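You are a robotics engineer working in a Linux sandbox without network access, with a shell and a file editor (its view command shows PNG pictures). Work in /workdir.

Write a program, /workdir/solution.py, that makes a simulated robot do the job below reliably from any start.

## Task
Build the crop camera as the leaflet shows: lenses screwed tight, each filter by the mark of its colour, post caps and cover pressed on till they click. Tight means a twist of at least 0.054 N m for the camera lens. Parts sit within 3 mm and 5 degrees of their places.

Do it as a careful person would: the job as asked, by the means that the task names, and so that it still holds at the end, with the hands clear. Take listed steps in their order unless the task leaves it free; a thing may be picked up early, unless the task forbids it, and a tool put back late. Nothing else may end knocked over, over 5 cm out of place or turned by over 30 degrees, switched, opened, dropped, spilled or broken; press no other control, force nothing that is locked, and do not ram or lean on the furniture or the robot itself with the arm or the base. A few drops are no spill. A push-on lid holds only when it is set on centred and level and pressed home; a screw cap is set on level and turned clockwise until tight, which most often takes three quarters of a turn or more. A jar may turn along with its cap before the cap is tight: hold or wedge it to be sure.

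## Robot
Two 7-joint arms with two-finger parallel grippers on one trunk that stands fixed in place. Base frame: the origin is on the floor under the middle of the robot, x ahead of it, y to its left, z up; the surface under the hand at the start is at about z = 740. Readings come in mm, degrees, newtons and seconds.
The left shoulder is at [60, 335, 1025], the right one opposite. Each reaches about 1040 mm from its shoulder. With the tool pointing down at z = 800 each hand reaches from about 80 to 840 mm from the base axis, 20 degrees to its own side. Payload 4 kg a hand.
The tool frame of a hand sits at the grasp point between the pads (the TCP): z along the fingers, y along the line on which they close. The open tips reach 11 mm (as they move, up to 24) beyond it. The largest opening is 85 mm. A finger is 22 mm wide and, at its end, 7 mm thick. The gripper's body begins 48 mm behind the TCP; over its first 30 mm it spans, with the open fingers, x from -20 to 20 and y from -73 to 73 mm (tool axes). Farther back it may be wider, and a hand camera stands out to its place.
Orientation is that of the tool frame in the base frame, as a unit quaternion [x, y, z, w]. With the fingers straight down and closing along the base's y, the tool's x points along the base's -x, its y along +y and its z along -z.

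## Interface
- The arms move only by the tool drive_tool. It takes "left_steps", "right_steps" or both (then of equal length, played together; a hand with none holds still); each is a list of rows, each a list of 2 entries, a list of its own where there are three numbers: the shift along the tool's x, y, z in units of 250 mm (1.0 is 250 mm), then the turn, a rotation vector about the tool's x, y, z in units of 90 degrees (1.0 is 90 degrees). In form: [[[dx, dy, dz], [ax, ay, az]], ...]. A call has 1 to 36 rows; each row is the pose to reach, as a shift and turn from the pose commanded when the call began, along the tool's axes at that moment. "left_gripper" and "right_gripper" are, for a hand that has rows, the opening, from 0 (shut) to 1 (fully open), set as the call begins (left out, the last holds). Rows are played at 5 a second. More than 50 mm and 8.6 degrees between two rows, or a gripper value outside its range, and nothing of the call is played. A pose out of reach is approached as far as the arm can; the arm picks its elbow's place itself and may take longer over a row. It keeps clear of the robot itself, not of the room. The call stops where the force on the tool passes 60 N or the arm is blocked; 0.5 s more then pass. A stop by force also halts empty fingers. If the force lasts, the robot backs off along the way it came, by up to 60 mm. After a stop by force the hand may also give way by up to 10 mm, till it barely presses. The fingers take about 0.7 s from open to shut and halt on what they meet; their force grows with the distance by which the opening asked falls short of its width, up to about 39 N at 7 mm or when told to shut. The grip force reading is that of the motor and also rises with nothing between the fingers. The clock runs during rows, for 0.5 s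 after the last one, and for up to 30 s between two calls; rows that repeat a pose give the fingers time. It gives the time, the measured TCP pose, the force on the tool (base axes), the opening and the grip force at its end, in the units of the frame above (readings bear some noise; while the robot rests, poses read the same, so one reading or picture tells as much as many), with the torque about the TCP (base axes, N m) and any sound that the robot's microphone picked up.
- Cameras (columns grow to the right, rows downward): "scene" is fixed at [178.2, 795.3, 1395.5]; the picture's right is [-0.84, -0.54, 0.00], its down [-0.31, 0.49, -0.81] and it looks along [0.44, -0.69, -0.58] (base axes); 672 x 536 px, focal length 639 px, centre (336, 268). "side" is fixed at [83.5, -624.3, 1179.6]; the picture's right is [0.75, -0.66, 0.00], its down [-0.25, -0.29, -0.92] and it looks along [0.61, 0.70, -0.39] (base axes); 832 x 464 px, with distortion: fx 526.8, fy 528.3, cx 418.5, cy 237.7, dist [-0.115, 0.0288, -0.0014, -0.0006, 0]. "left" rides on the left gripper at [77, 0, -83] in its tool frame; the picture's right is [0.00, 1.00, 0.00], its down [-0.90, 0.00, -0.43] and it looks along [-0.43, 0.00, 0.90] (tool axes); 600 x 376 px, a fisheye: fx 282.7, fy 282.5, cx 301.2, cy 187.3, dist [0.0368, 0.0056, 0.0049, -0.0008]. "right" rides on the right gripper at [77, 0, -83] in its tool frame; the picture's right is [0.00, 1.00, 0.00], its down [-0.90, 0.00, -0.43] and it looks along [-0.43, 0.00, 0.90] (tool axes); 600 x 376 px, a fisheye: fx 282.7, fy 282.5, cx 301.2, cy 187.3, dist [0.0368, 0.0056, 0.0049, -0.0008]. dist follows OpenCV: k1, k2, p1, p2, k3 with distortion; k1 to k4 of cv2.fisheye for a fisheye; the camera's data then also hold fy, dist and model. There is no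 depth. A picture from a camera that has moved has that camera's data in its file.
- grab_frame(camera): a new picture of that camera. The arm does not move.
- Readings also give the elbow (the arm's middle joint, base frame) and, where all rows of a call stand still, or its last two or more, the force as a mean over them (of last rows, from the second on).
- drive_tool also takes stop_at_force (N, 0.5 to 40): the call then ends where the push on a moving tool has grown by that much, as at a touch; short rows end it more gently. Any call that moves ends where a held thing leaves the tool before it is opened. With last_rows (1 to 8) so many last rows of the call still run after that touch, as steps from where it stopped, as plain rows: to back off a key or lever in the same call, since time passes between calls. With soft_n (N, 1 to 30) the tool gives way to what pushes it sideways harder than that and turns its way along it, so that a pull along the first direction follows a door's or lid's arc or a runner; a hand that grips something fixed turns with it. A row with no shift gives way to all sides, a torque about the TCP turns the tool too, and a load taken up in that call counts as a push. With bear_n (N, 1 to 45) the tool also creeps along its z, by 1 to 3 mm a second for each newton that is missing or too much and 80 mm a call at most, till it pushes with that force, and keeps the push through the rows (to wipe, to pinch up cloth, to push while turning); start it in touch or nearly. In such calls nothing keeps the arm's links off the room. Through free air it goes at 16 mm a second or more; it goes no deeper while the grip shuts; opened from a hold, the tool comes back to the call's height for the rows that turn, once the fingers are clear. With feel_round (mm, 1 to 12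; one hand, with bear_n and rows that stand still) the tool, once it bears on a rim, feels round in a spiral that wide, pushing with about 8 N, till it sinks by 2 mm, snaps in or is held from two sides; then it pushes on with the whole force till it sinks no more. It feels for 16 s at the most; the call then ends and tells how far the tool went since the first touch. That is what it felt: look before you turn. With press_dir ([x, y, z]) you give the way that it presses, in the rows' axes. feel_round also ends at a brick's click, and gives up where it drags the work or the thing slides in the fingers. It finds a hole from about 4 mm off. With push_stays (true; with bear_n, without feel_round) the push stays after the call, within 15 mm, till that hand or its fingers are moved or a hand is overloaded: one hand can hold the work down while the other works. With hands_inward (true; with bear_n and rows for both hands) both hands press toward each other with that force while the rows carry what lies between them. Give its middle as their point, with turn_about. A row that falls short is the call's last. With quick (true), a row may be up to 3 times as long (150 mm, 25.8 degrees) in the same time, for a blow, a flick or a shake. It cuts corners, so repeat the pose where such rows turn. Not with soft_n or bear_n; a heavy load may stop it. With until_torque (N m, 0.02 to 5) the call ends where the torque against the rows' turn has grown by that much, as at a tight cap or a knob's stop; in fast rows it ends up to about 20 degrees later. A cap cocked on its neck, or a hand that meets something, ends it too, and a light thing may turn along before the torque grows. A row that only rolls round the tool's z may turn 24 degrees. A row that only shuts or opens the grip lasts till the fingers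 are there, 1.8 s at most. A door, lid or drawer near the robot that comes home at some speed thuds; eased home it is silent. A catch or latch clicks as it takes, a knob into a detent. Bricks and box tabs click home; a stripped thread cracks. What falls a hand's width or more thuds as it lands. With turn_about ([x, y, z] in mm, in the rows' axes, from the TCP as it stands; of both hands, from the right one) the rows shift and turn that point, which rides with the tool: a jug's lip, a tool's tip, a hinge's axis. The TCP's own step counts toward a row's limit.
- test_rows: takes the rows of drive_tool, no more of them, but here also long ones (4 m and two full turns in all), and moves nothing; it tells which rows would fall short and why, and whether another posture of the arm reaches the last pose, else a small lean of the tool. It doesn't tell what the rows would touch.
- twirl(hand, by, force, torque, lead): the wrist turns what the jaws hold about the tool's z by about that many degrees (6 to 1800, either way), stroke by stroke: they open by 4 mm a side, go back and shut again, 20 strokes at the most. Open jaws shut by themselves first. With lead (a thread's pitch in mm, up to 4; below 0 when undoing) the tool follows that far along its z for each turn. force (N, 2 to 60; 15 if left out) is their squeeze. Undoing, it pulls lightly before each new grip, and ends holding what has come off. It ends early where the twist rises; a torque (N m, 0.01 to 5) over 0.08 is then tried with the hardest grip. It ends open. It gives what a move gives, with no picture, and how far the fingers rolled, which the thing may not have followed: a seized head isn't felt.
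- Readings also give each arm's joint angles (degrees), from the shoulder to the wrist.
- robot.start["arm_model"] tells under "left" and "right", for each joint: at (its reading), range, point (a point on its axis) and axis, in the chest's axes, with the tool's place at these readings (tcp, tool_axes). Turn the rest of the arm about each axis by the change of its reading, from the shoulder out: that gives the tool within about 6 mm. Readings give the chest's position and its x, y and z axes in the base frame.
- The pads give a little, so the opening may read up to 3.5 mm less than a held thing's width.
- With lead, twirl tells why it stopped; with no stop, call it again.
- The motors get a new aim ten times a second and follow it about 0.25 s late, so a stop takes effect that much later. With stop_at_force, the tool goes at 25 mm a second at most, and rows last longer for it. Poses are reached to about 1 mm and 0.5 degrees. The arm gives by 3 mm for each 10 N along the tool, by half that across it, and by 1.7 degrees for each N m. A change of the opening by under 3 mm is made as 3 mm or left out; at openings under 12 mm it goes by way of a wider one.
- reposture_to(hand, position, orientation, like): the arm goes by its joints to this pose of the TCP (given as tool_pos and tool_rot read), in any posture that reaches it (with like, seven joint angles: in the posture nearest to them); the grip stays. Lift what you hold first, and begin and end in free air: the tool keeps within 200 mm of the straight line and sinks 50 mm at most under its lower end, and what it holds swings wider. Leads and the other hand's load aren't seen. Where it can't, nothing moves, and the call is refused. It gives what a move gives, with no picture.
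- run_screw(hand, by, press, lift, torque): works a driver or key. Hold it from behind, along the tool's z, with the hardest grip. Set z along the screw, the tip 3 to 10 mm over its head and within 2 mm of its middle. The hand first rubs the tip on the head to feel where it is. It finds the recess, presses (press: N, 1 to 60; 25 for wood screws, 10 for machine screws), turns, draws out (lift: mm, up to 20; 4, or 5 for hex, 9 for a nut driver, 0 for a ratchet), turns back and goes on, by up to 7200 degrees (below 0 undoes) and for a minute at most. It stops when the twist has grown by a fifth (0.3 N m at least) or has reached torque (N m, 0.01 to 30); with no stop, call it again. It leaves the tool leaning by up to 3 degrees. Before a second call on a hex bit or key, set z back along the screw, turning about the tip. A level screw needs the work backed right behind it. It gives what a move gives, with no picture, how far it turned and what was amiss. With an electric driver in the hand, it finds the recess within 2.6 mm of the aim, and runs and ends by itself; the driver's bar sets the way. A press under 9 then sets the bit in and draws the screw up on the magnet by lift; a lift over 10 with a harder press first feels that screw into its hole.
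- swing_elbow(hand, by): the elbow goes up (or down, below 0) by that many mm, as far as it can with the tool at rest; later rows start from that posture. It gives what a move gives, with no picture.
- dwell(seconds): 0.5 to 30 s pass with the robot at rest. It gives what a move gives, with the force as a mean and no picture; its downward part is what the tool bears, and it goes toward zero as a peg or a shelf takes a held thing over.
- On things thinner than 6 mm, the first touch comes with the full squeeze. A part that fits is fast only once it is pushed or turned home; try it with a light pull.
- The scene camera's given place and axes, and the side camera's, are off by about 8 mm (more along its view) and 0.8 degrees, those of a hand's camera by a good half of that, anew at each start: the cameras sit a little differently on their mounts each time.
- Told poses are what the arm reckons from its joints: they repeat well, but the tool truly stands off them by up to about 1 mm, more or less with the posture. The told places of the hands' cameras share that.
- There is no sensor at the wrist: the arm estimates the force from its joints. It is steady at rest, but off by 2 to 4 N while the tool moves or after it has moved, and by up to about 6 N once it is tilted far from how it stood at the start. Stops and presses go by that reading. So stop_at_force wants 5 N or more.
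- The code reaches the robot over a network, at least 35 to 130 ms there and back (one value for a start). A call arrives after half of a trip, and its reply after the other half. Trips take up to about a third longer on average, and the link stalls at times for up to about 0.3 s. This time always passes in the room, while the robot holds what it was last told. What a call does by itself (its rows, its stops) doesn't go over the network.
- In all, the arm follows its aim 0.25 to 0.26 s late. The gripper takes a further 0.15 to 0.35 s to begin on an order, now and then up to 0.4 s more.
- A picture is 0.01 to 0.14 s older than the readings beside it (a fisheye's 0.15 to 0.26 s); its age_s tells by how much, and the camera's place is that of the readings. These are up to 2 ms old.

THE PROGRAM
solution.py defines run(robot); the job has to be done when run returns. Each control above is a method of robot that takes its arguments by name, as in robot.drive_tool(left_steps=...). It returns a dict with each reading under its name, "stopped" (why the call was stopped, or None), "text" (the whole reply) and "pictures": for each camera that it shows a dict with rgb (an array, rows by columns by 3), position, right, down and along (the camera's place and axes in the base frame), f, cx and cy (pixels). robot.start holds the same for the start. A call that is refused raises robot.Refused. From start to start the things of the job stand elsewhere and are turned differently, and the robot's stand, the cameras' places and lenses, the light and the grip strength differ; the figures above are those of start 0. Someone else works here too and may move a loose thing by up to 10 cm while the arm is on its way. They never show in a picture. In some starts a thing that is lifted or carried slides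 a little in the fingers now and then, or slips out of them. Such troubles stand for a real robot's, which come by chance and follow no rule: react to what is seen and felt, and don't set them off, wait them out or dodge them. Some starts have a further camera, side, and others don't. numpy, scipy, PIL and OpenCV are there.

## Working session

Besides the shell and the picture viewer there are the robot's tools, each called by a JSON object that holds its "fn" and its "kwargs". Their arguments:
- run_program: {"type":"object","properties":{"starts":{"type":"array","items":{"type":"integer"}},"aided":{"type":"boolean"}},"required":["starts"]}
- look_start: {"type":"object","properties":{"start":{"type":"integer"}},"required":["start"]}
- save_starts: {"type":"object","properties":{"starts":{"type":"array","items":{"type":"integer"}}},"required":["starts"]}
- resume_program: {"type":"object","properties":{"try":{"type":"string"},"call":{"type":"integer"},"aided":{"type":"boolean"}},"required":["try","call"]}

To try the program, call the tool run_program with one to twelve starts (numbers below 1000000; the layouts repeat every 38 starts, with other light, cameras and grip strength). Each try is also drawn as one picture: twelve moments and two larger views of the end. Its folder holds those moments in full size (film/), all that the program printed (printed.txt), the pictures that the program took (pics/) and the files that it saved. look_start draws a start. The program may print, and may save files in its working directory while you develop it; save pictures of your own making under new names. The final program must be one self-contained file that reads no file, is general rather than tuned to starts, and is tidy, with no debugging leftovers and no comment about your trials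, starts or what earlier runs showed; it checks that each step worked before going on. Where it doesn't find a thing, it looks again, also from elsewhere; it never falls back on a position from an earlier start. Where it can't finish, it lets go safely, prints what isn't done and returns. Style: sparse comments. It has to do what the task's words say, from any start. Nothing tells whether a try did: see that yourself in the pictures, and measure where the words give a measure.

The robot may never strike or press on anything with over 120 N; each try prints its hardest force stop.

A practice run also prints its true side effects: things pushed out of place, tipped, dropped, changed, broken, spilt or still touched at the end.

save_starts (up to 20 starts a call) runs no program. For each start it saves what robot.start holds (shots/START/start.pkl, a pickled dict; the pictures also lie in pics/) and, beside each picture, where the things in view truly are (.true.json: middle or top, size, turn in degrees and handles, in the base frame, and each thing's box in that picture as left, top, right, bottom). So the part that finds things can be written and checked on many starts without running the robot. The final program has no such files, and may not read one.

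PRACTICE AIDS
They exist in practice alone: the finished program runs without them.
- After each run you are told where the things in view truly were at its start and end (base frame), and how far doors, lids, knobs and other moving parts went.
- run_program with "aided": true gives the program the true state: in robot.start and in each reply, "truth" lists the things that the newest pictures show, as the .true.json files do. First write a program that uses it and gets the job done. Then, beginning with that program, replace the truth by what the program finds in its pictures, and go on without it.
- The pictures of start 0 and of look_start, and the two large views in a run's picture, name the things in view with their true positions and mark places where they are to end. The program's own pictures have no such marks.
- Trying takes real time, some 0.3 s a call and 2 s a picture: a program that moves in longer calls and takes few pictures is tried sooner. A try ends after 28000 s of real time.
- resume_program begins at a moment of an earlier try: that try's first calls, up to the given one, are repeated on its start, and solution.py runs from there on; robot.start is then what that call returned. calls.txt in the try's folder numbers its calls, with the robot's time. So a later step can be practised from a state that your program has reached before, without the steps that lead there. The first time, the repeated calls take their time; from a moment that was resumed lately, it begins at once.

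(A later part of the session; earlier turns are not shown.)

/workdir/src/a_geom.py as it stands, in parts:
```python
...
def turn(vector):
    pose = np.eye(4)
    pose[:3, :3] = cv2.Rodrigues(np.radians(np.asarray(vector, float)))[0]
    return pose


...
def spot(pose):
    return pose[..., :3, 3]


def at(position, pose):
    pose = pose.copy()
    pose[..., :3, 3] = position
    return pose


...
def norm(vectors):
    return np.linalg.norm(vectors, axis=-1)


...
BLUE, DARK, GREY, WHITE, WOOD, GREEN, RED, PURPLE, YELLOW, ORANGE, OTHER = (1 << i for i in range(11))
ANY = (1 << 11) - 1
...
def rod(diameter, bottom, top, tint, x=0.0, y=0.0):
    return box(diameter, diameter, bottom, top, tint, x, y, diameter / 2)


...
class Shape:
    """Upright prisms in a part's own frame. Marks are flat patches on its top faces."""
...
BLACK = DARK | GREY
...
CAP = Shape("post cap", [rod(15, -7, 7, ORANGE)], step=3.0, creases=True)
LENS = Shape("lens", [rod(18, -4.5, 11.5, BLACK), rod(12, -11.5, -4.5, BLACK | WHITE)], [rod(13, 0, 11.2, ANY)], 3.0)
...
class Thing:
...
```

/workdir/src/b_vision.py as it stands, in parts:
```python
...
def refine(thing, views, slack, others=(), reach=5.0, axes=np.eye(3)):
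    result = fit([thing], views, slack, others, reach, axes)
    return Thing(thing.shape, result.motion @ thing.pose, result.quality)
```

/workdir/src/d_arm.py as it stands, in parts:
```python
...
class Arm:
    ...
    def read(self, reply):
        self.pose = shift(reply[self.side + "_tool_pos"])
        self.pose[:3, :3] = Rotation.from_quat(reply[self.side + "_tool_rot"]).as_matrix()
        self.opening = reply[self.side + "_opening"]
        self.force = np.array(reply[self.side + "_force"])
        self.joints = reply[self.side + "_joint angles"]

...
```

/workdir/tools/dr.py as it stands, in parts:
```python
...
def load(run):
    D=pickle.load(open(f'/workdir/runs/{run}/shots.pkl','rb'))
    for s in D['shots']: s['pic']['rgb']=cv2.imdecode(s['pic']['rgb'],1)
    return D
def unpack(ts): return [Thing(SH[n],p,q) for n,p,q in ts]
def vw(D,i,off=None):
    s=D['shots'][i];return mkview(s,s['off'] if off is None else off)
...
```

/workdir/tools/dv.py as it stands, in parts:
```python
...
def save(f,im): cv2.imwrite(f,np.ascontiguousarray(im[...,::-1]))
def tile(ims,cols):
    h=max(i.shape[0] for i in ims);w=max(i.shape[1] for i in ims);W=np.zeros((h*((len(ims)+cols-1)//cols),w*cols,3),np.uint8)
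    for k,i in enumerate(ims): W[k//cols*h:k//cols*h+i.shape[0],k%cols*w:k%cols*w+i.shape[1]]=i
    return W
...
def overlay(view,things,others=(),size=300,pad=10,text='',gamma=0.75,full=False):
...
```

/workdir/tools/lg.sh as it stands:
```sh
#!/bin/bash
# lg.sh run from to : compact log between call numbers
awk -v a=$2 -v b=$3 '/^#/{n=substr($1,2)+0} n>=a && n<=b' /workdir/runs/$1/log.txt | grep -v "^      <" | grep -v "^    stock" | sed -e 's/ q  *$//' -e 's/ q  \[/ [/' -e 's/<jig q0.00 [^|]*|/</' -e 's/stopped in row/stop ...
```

View /workdir/runs/016_start4/film.png

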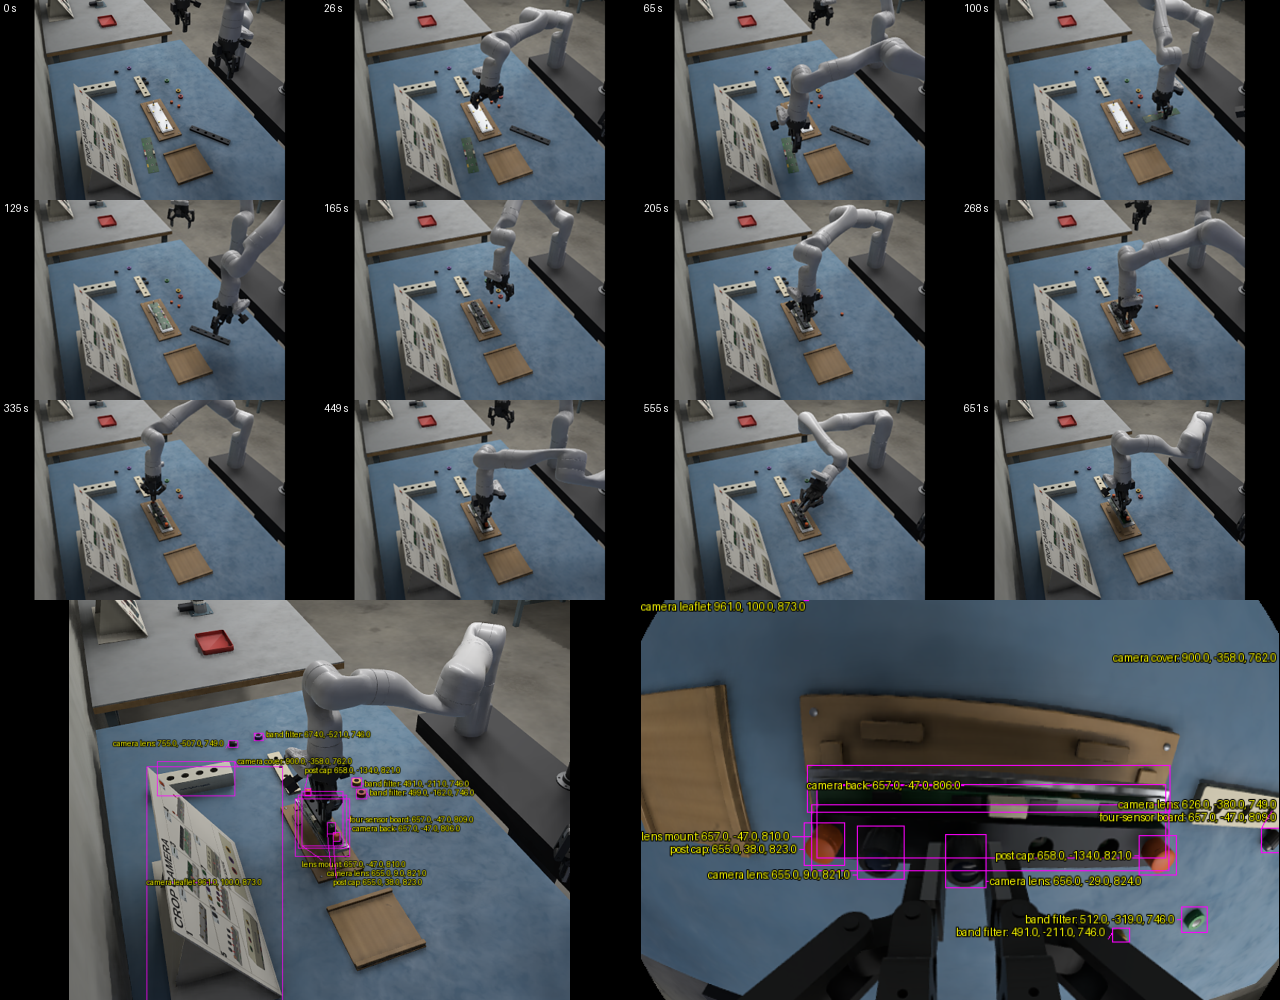

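```bash
cd /workdir && python3 tools/dr.py 016_start4 4 300 65:update 66:update 71:update 72:update 81:load 82:load 86:update 87:load 88:load 90:update 94:load 95:check
```

```text
(no output)
```

View /workdir/v/a.png

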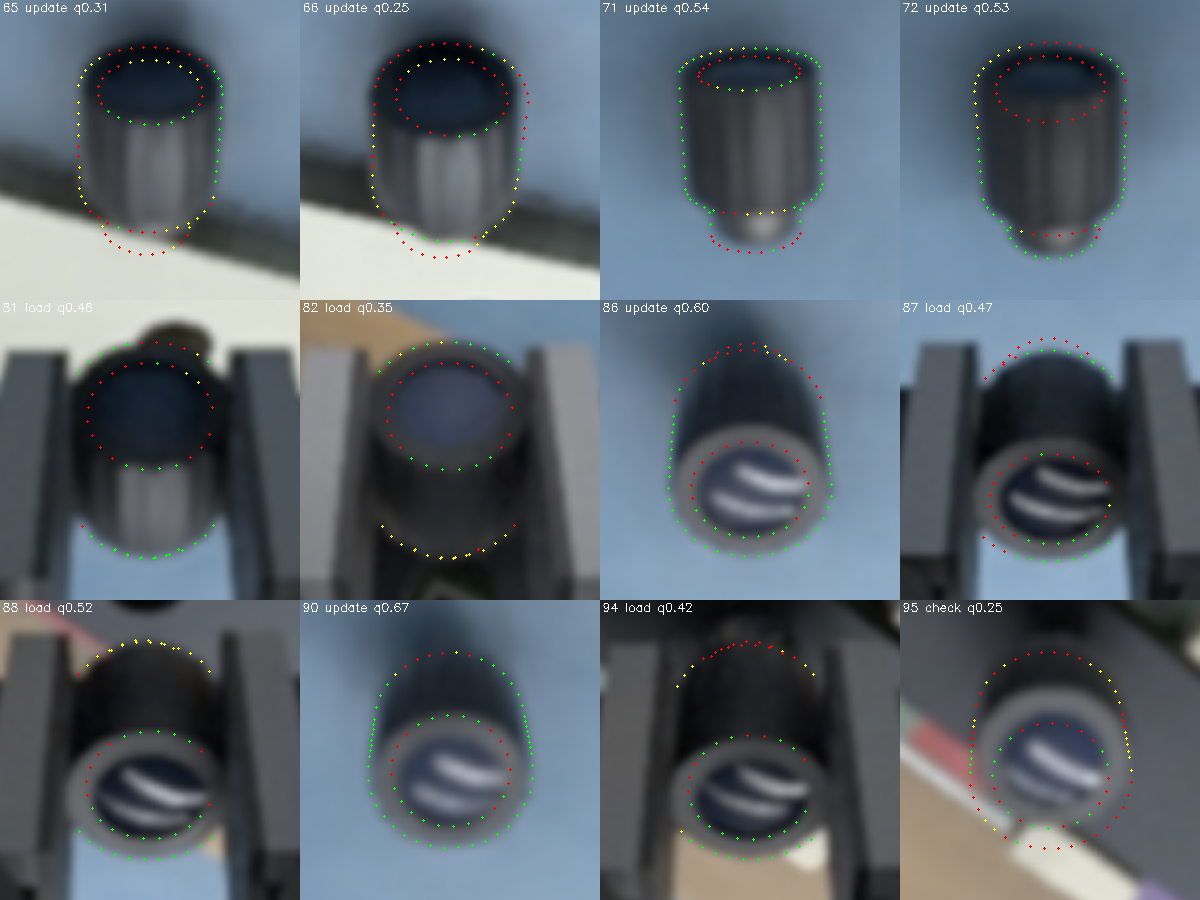

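```bash
cd /workdir && tools/lg.sh 016_start6 28 275 170 | grep -vE "plan |work |update|look_around|park" | sed -e "s/\['hardest.*//" | awk 'NR<=135'
```

```text
#28 66s l pick/travel 12 [773.7,282.2,813.1 yaw -83 tilt 0 roll 0] F -0,-0,-1 op 85.1 q 1,73,-16,22,15,85,-104 
#30 68s l attempt/pick 5 [772.5,282.2,786.5 yaw -83 tilt 1 roll 1] F -0,1,1 op 85.1
#32 70s l pick/move 5 [772.5,282.1,786.5 yaw -83 tilt 1 roll 1] F -0,1,1 op 62.4
#33 72s l pick/creep 8 [772.9,282.3,765.4 yaw -83 tilt 1 roll 1] F -1,1,1 op 62.4
#34 74s l pick/grip 1 [772.8,282.2,765.4 yaw -83 tilt 1 roll 1] F -1,1,1 op 43.2
#35 76s l attempt/pick 8 [772.2,282.2,815.3 yaw -83 tilt 1 roll 1] F -0,-1,-1 op 43.2
    load <board q0.77 772.4,282.2,795.5 t0 y-83 | ERR 0.4,0.2,0.5 t0 y-83> change 0.01,-0.17,-0.33 S14
    goal 0.06 [660.4,100.3,790.3 yaw -90 tilt 1 roll 1] 
#37 79s l line_up/travel 8 [660.5,100.4,832.9 yaw -90 tilt 1 roll 1] F 0,-0,-0 op 43.2 q 14,57,-18,56,17,68,-120 
    load <board q0.70 660.6,100.4,813.1 t0 y-90 | ERR -0.4,0.4,0.1 t0 y-90> change 0.00,-0.02,-0.04 S15
#39 80s l line_up/move 4 [659.9,100.3,817.1 yaw -90 tilt 1 roll 1] F -1,-1,0 op 43.2
    load <board q0.71 660.1,100.2,797.2 t0 y-90 | ERR 0.1,0.2,0.2 t0 y-90> change -0.13,0.00,0.11 S16
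#41 81s l line_up/move 3 [660.4,101.2,816.0 yaw -90 tilt 1 roll 1] F 0,-0,-0 op 43.2
#42 85s l set_in/creep 16 [661.0,101.1,790.3 yaw -90 tilt 1 roll 1] F -1,1,1 op 43.2 ['stop 16: force']
    down -0.08 
#43 86s l let_go/grip 1 [661.0,101.1,790.3 yaw -90 tilt 1 roll 1] F -1,1,1 op 58.4
#44 88s l attempt/let_go 5 [660.0,101.2,835.8 yaw -90 tilt 1 roll 1] F 0,0,0 op 58.4
#45 90s l attempt/move 5 [659.9,101.3,835.6 yaw -90 tilt 1 roll 1] F -0,0,0 op 85.1
    check <board q0.67 660.9,101.1,770.3 t1 y-90 | ERR -0.1,1.1,0.3 t0 y-90> 0.68,-0.22,-0.16 S17
#47 92s l look_at/travel 4 [660.6,47.3,838.5 yaw -90 tilt 12 roll -0] F 1,-0,1 op 85.1 q 27,67,-10,34,20,87,-124 
    marks [[1.0, 0.0, 0.0, 0.0], [0.0, 1.0, 0.0, 0.0], [0.0, 0.0, 1.0, 0.0], [0.0, 0.0, 0.0, 1.0]] (0, 1, 2, 3) 
#49 97s l pick/travel 18 [416.0,313.1,817.4 yaw 150 tilt 6 roll -5] F -0,-1,0 op 85.1 q -24,34,-43,123,48,38,-23 
#51 99s l attempt/pick 5 [418.4,318.7,788.4 yaw 150 tilt 2 roll -2] F -1,-1,1 op 85.1
#53 102s l pick/move 5 [418.5,318.7,788.5 yaw 150 tilt 2 roll -2] F -1,-1,1 op 36.5
#54 104s l pick/creep 8 [418.7,319.1,766.5 yaw 150 tilt 2 roll -2] F -1,0,1 op 36.5
#55 105s l pick/grip 1 [418.7,319.2,766.6 yaw 150 tilt 2 roll -2] F -1,1,1 op 25.9
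#56 107s l attempt/pick 8 [418.1,318.1,816.3 yaw 150 tilt 2 roll -2] F -0,-1,-1 op 25.9
    load <lens mount q0.71 396.8,331.4,794.3 t1 y150 | ERR -0.2,1.4,-0.7 t0 y-30> change -0.40,-0.03,-0.09 S21
    goal 1.62 [661.1,74.8,794.1 yaw 90 tilt 1 roll -1] 
#58 108s l line_up/travel 11 [493.4,242.2,821.2 yaw 131 tilt 1 roll -1] F -1,-0,0 op 0.0 q -19,46,-50,104,45,52,-3 ['stop 3: the held thing left the tool']
    TROUBLE left arm: stop 3: the held thing left the tool; the commanded pose is now the measured one 
#59 110s l recover/move 4 [492.5,241.3,866.7 yaw 131 tilt 1 roll -1] F -0,-0,-2 op 0.0
#74 144s l pick/travel 16 [432.7,281.8,816.6 yaw 137 tilt 6 roll -6] F 1,-0,0 op 85.1 q -17,35,-40,120,47,39,-13 
#76 147s l attempt/pick 5 [436.4,287.4,788.3 yaw 137 tilt 2 roll -2] F 0,0,-0 op 85.1
#78 149s l pick/move 5 [436.5,287.4,788.5 yaw 137 tilt 2 roll -2] F 0,0,-1 op 36.0
#79 151s l pick/creep 8 [437.4,287.7,766.2 yaw 137 tilt 2 roll -2] F 0,-1,1 op 36.0
#80 152s l pick/grip 1 [437.4,287.7,766.4 yaw 137 tilt 2 roll -2] F 0,-0,1 op 25.9
#81 155s l attempt/pick 8 [436.2,286.5,816.6 yaw 137 tilt 2 roll -2] F 0,-0,-1 op 25.9
    load <lens mount q0.73 418.8,303.9,794.9 t1 y137 | ERR -0.2,0.9,-0.1 t0 y-43> change -0.06,-0.22,-0.06 S30
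    goal 2.67 [662.1,124.4,793.8 yaw -90 tilt 1 roll -1] 
#83 159s l line_up/travel 20 [661.9,125.0,833.9 yaw -90 tilt 1 roll -1] F -1,-1,-2 op 25.9 q 15,57,-9,55,8,70,-113 
    load <lens mount q0.68 661.4,100.5,812.2 t0 y-90 | ERR 0.4,0.5,0.2 t1 y90> change 0.00,0.01,-0.12 S31
#85 161s l line_up/move 4 [661.6,125.8,818.1 yaw -89 tilt 2 roll -2] F 1,0,-1 op 25.9
    load <lens mount q0.67 661.2,101.2,796.4 t0 y-89 | ERR 0.2,0.2,0.4 t0 y91> change -0.06,0.00,0.04 S32
#87 162s l line_up/move 3 [661.5,125.7,816.3 yaw -90 tilt 2 roll -2] F -0,-0,-1 op 25.9
#88 166s l set_in/creep 15 [661.9,125.4,793.1 yaw -90 tilt 2 roll -2] F -1,0,0 op 25.9 ['stop 15: force']
    down -0.58 
#89 167s l let_go/grip 1 [661.9,125.3,793.2 yaw -90 tilt 2 roll -2] F 0,-0,0 op 32.3
#90 169s l attempt/let_go 5 [663.4,125.7,838.3 yaw -90 tilt 2 roll -2] F -1,-1,1 op 32.3
#91 171s l attempt/move 5 [663.4,126.0,837.9 yaw -90 tilt 2 roll -2] F -1,-1,1 op 85.1
    check <lens mount q0.57 661.0,101.0,771.7 t1 y-90 | ERR -0.0,1.0,-0.3 t0 y90> -0.13,0.49,-0.31 S33
#93 177s l pick/travel 20 [592.8,94.6,820.1 yaw 120 tilt 1 roll 0] F 0,0,-0 op 85.1 q 4,56,-41,72,37,65,12 
#94 179s l pick/travel 6 [578.6,89.0,816.1 yaw 90 tilt 0 roll 0] F 1,-0,0 op 85.1 q 2,58,-48,75,43,66,36 
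#96 181s l attempt/pick 5 [578.7,88.7,788.3 yaw 90 tilt 0 roll -0] F 0,-0,0 op 85.1
#98 183s l pick/move 5 [579.9,89.1,788.5 yaw 90 tilt 0 roll -0] F -0,0,-1 op 24.8
#99 186s l pick/creep 8 [578.9,89.3,766.2 yaw 90 tilt 0 roll -0] F -1,-0,-1 op 24.8
#100 187s l pick/grip 1 [578.9,89.4,766.3 yaw 90 tilt 0 roll -0] F -2,-0,-0 op 14.7
#101 189s l attempt/pick 8 [579.1,88.6,816.5 yaw 90 tilt 0 roll -0] F 0,-0,-0 op 14.7
    load <post cap q0.60 579.5,86.3,796.0 t34 y90 | ERR 0.5,-0.7,-1.0 t0 y145> change 1.39,-0.33,1.08 S36
    goal inf [674.6,186.9,800.6 yaw 0 tilt 34 roll -0] 
    TROUBLE the post cap does not go in with this grip 
#103 190s l recover/move 4 [579.1,88.5,862.5 yaw 90 tilt 0 roll -0] F 0,-1,-2 op 14.7
    goal 7.07 [430.9,2.2,770.4 yaw 60 tilt 0 roll -0] 
#104 193s l put_down/travel 8 [430.8,2.5,790.3 yaw 60 tilt 0 roll 0] F -0,0,1 op 14.7 q 12,55,-52,94,50,57,38 
    load <post cap q0.57 429.9,0.3,769.7 t34 y60 | ERR -0.1,-0.7,-1.3 t0 y115> change 0.11,0.06,0.10 S37
#106 193s l put_down/move 1 [430.7,2.4,785.7 yaw 60 tilt 0 roll -0] F -0,1,1 op 14.7
#107 196s l put_down/creep 8 [430.9,2.4,766.1 yaw 60 tilt 0 roll -0] F -0,1,3 op 14.7
#108 197s l let_go/grip 1 [431.0,2.3,764.8 yaw 60 tilt 0 roll -0] F 0,-0,0 op 22.1
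#109 198s l put_down/let_go 5 [431.3,1.9,809.7 yaw 60 tilt 0 roll -0] F 0,0,-1 op 22.1
#110 202s l pick/travel 12 [530.1,-6.4,815.7 yaw -15 tilt 0 roll -0] F -1,0,0 op 85.1 q 8,67,-67,74,60,76,122 
#112 204s l attempt/pick 5 [529.2,-4.9,788.0 yaw -15 tilt 0 roll -0] F 0,0,0 op 85.1
#114 207s l pick/move 5 [530.3,-5.7,788.2 yaw -15 tilt 0 roll -0] F -1,0,-0 op 25.6
#115 209s l pick/creep 8 [529.5,-5.1,765.8 yaw -15 tilt 0 roll -0] F -1,-1,2 op 25.6
#116 210s l pick/grip 1 [529.9,-5.3,766.3 yaw -15 tilt 0 roll -0] F 0,0,1 op 14.7
#117 213s l attempt/pick 8 [530.3,-5.2,816.2 yaw -15 tilt 0 roll -0] F -1,-0,-1 op 14.7
    load <post cap q0.45 528.5,-4.9,795.6 t34 y-13 | ERR -1.5,1.1,-1.4 t0 y-83> change 1.63,-0.11,0.72 S40
    goal inf [658.2,173.8,801.1 yaw -105 tilt 34 roll -1] 
    TROUBLE the post cap does not go in with this grip 
#119 214s l recover/move 4 [529.9,-5.3,860.9 yaw -15 tilt 0 roll -0] F -0,0,-0 op 14.7
    goal 7.64 [461.8,-60.3,770.6 yaw -15 tilt 0 roll -0] 
#120 216s l put_down/travel 6 [461.5,-60.2,790.2 yaw -15 tilt 0 roll -0] F -0,-0,-0 op 14.7 q 15,67,-64,79,61,71,111 
    load <post cap q0.34 460.1,-60.1,769.9 t34 y-13 | ERR -0.9,0.9,-2.1 t0 y-83> change -0.43,-0.09,-0.29 S41
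#122 217s l put_down/move 1 [461.3,-59.8,785.7 yaw -15 tilt 0 roll -0] F 1,0,1 op 14.7
#123 219s l put_down/creep 8 [461.1,-60.2,765.2 yaw -15 tilt 0 roll -0] F -1,1,3 op 14.7
#124 220s l let_go/grip 1 [460.9,-60.1,764.1 yaw -15 tilt 0 roll 0] F -0,-0,0 op 22.4
#125 222s l put_down/let_go 5 [461.1,-60.1,809.9 yaw -15 tilt 0 roll -0] F -0,-0,-1 op 22.4
#126 227s l pick/travel 20 [441.6,-26.8,814.3 yaw 135 tilt 4 roll 4] F -0,0,-0 op 84.8 q 19,49,-38,88,31,52,-20 
#127 230s l pick/travel 16 [428.3,-3.0,817.5 yaw -120 tilt 6 roll 0] F -0,-0,-1 op 84.8 q 31,41,-12,95,3,44,-102 
#129 233s l attempt/pick 5 [431.0,2.4,788.8 yaw -120 tilt 0 roll -0] F -0,0,-0 op 84.8
#131 236s l pick/move 5 [431.3,1.7,788.9 yaw -120 tilt 0 roll -0] F -0,0,-0 op 24.8
#132 238s l pick/creep 8 [431.0,1.9,766.9 yaw -120 tilt 0 roll -0] F -0,-1,0 op 24.8
#133 239s l pick/grip 1 [431.0,1.9,766.9 yaw -120 tilt 0 roll -0] F -0,-1,0 op 14.7
#134 241s l attempt/pick 8 [431.2,1.7,817.1 yaw -120 tilt 0 roll -0] F -0,-1,-1 op 14.7
    load <post cap q0.15 431.2,1.6,797.1 t0 y-117 | ERR 1.2,0.6,0.1 t0 y115> change -0.21,0.02,0.05 S44
    goal 0.01 [661.1,186.3,804.9 yaw -90 tilt 0 roll 0] 
#136 243s l line_up/travel 10 [660.9,185.1,834.4 yaw -90 tilt 0 roll -0] F -2,-0,-0 op 0.0 q 13,53,-1,62,1,65,-104 ['stop 9: the held thing left the tool']
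    TROUBLE left arm: stop 9: the held thing left the tool; the commanded pose is now the measured one 
#137 245s l recover/move 4 [661.1,185.0,879.6 yaw -90 tilt 0 roll -0] F -1,0,-1 op 0.0
#154 286s l pick/travel 14 [578.9,53.0,815.9 yaw 150 tilt 0 roll -0] F -1,-1,-1 op 84.8 q 16,53,-25,72,23,60,-14 
#156 289s l attempt/pick 6 [578.9,53.9,789.0 yaw 165 tilt 0 roll 0] F -0,0,-0 op 84.8
#158 291s l pick/move 5 [579.0,53.9,789.2 yaw 165 tilt 0 roll 0] F -0,0,-0 op 25.6
#159 294s l pick/creep 8 [578.8,54.2,766.9 yaw 165 tilt 0 roll 0] F -1,0,-1 op 25.6
#160 295s l pick/grip 1 [578.9,54.1,767.2 yaw 165 tilt 0 roll 0] F 0,-0,1 op 14.1
#161 297s l attempt/pick 8 [578.6,53.9,817.1 yaw 165 tilt 0 roll 0] F 1,-0,-0 op 14.1
    load <post cap q0.25 577.6,54.2,797.2 t0 y-122 | ERR -0.4,1.2,0.2 t180 y-127> change -0.51,-0.05,-0.23 S53
    goal 0.03 [661.7,186.4,805.1 yaw 175 tilt 0 roll -0] 
#163 299s l line_up/travel 6 [662.1,187.4,835.2 yaw 175 tilt 0 roll 0] F 0,-0,0 op 14.1 q 4,55,-21,62,18,66,-19 
    load <post cap q0.43 661.0,187.6,815.3 t0 y175 | ERR 0.0,0.6,0.3 t180 y-117> change -0.58,-0.11,-0.22 S54
#165 300s l line_up/move 4 [662.2,186.4,818.3 yaw 175 tilt 0 roll 0] F 0,0,-0 op 14.1
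    load <post cap q0.51 664.3,186.5,798.2 t34 y177 | ERR 3.3,0.5,0.2 t180 y-117> change 3.18,-0.12,0.28 S55
    goal inf [664.1,199.5,800.6 yaw 75 tilt 34 roll -1] 
    TROUBLE the post cap does not go in with this grip 
#167 302s l recover/move 4 [662.5,186.7,863.4 yaw 175 tilt 0 roll 0] F 0,0,-1 op 14.1
    goal 7.01 [428.2,1.0,770.1 yaw 145 tilt 0 roll 0] 
#168 305s l put_down/travel 11 [427.8,1.9,790.7 yaw 145 tilt 0 roll -0] F -0,0,0 op 14.1 q 26,46,-25,95,26,45,-28 
    load <post cap q0.30 429.7,1.1,770.7 t34 y146 | ERR 2.7,-0.9,-0.3 t180 y-148> change -0.10,-0.07,-0.12 S56
#170 306s l put_down/move 1 [428.0,1.8,785.0 yaw 145 tilt 0 roll -0] F -1,0,0 op 14.1
#171 308s l put_down/creep 8 [428.0,1.6,767.2 yaw 145 tilt 0 roll 0] F 0,0,1 op 14.1 ['stop 8: force']
#172 309s l let_go/grip 1 [428.0,1.6,767.0 yaw 145 tilt 0 roll 0] F 0,0,1 op 22.1
#173 311s l put_down/let_go 5 [428.1,1.7,812.6 yaw 145 tilt 0 roll 0] F -0,-0,-1 op 22.1
#174 316s l pick/travel 17 [460.8,-61.0,816.5 yaw -105 tilt 0 roll 0] F -0,1,0 op 85.1 q 46,47,3,80,-3,54,-117 
#176 318s l attempt/pick 6 [461.4,-58.9,788.7 yaw -120 tilt 0 roll 0] F 0,-1,1 op 85.1
#178 321s l pick/move 5 [461.8,-59.6,788.5 yaw -120 tilt 0 roll 0] F 0,1,1 op 25.3
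#179 323s l pick/creep 8 [461.6,-59.2,766.3 yaw -120 tilt 0 roll 0] F -0,-1,1 op 25.3
#180 324s l pick/grip 1 [461.6,-59.2,766.4 yaw -120 tilt 0 roll 0] F 0,-0,1 op 14.7
#181 326s l attempt/pick 8 [461.5,-59.3,816.6 yaw -120 tilt 0 roll 0] F -1,-1,0 op 14.7
    load <post cap q0.23 461.2,-60.1,796.7 t0 y19 | ERR 1.2,0.9,-0.3 t0 y-83> change -0.03,0.03,0.13 S59
    goal 0.01 [661.4,187.7,804.7 yaw -90 tilt 0 roll -0] 
#183 329s l line_up/travel 10 [661.9,188.2,835.4 yaw -90 tilt 0 roll -0] F 1,0,0 op 14.7 q 16,53,7,63,-6,65,-99 
    load <post cap q0.49 661.8,186.7,815.5 t0 y-68 | ERR -0.2,0.7,-0.5 t0 y-53> change -0.64,-0.07,0.12 S60
#185 330s l line_up/move 4 [661.9,188.0,819.4 yaw -90 tilt 0 roll 0] F -1,0,0 op 14.7
    load <post cap q0.49 661.9,186.4,799.2 t0 y-30 | ERR -0.1,0.4,-0.8 t0 y-53> change -0.27,-0.03,0.38 S61
#187 332s l line_up/move 3 [662.1,188.0,817.8 yaw -90 tilt 1 roll 0] F -0,-2,-0 op 14.7
#188 333s l set_in/creep 9 [661.8,188.0,811.8 yaw -90 tilt 1 roll 0] F -1,0,0 op 14.7 ['stop 6: force']
    down 6.55 
```

```bash
cd /workdir && python3 tools/dr.py 016_start6 4 300 35:update 36:load 40:load 44:load 51:update 52:update 53:load 54:load 55:load 59:load 60:load 61:load
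```

```text
(no output)
```

View /workdir/v/a.png

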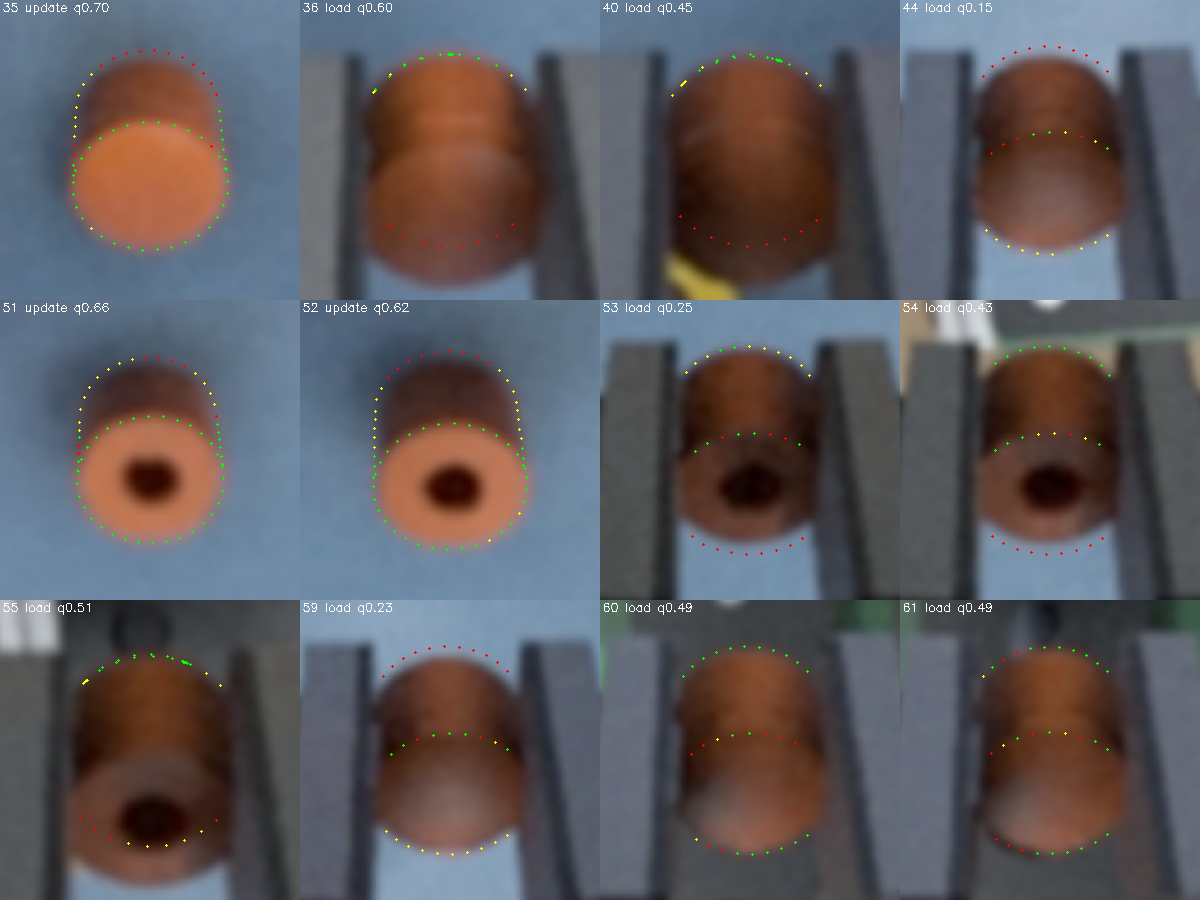

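```bash
cd /workdir && cat > tools/s1.py <<'E'
exec(open('/workdir/tools/dr.py').read().split("if __name__")[0])
def dataset(name,runs=('015_start0','015_start6','016_start0','016_start4','016_start6'),tags=('update','load','check'),far=215):
    out=[]
    for r in runs:
        D=load(r)
        for d in D['draws']:
            if d['tag'] not in tags or name not in d['things'][0][0]: continue
            th=unpack(d['things'])[0];s=D['shots'][d['shot']]
            key={'post cap':'cap','lens':'camera lens'}.get(name,name)
            if name=='lens' and th.shape is not LENS: continue
            ts=[t for t in s['truth'] if key in t['name'] and norm(th.position-t['centre'])<6]
            if not ts: continue
            t=ts[0];v=vw(D,d['shot'])
            if norm(th.position-spot(v.pose))>far: continue
            tilt=t['tilt']
            if tilt in(0,180): att=turn(X*tilt)
            elif tilt==90 and d['tag']=='update': att=turn(Z*(t['yaw']+180))@turn(Y*90)
            else: continue
            p=np.array(t['centre'],float)
            out.append((r,d['shot'],d['tag'],tilt,v,at(p,att),[o for o in unpack(d['others']) if norm(o.position-p)>12]))
    return out
def score(shape,data,verbose=False):
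    q=[]
    for r,i,tag,tilt,v,pose,oth in data:
        t=refine(Thing(shape,pose),[v],(1,1,0.4,0.2,0.2,2),oth,2);q.append(t.quality)
        if verbose: print(r,i,tag,tilt,'%.2f'%t.quality,t.position-spot(pose))
    return np.mean(q)
def search(make,x,data,steps=(0.6,0.3)):
    x=np.array(x,float);best=score(make(*x),data);print(best)
    for st in steps:
        for k in range(len(x)):
            for sg in(1,-1):
                while True:
                    y=x.copy();y[k]+=sg*st;s=score(make(*y),data)
                    if s>best+1e-4: x,best=y,s
                    else: break
        print(x,best,flush=True)
    return x
if __name__=='__main__':
    WARM=ORANGE|RED|WOOD
    if sys.argv[1]=='cap':
        data=dataset('post cap');print(len(data),[ (d[2],d[3]) for d in data].count(('load',0)))
        print(score(CAP,data))
        mk=lambda d,z,d2,b,t:Shape('post cap',[rod(d,z,t,WARM),rod(d2,b,z,WARM)],step=3.0,creases=True)
        search(mk,(15,2,13.5,-7,7),data[::2])
    if sys.argv[1]=='lens':
        data=dataset('lens');print(len(data))
        print(score(LENS,data))
        mk=lambda d,t,z,d2,b,dm,zm:Shape('lens',[rod(d,z,t,BLACK),rod(d2,b,z,BLACK|WHITE)],[rod(dm,0,zm,ANY)],3.0,True)
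        search(mk,(18,11.5,-4.5,12,-11.5,12.4,11.3),data[::2])
E
(python3 tools/s1.py cap > /tmp/cap.txt 2>&1 &); python3 tools/s1.py lens; cat /tmp/cap.txt
```

```text
38
0.39918684856750974
0.4131577434173135
[ 17.4  11.5  -5.7  10.2 -11.5  12.4  11.9] 0.4948506192177094
[ 17.4  11.5  -5.7  10.5 -11.5  11.8  11.6] 0.5073752658514378
```

```bash
cd /workdir && sleep 5; cat /tmp/cap.txt; cat > tools/s2.py <<'E'
exec(open('/workdir/tools/s1.py').read().split("\nif __name__")[0])
name=sys.argv[1];data=dataset(name)
WARM=ORANGE|RED|WOOD
shape=eval(sys.argv[2])
ims=[]
for r,i,tag,tilt,v,pose,oth in data[::max(1,len(data)//18)][:20]:
    t=refine(Thing(shape,pose),[v],(1,1,0.4,0.2,0.2,2),oth,2)
    ims.append(overlay(v,[t],oth,260,text='%s %d %s %.2f'%(r[2:],i,tag[0],t.quality)))
save('/workdir/v/a.png',tile(ims,5))
E
python3 tools/s2.py lens "Shape('lens',[rod(17.5,-5.5,11.5,BLACK),rod(11,-11.5,-5.5,BLACK|WHITE)],[rod(12,0,11.5,ANY)],3.0,True)"
```

```text
117 41
0.5328323435849247
0.5841823216498988
[15.   1.4 13.5 -7.   7. ] 0.5899482835599499
[15.   1.4 13.2 -7.3  7. ] 0.596777755184461
```

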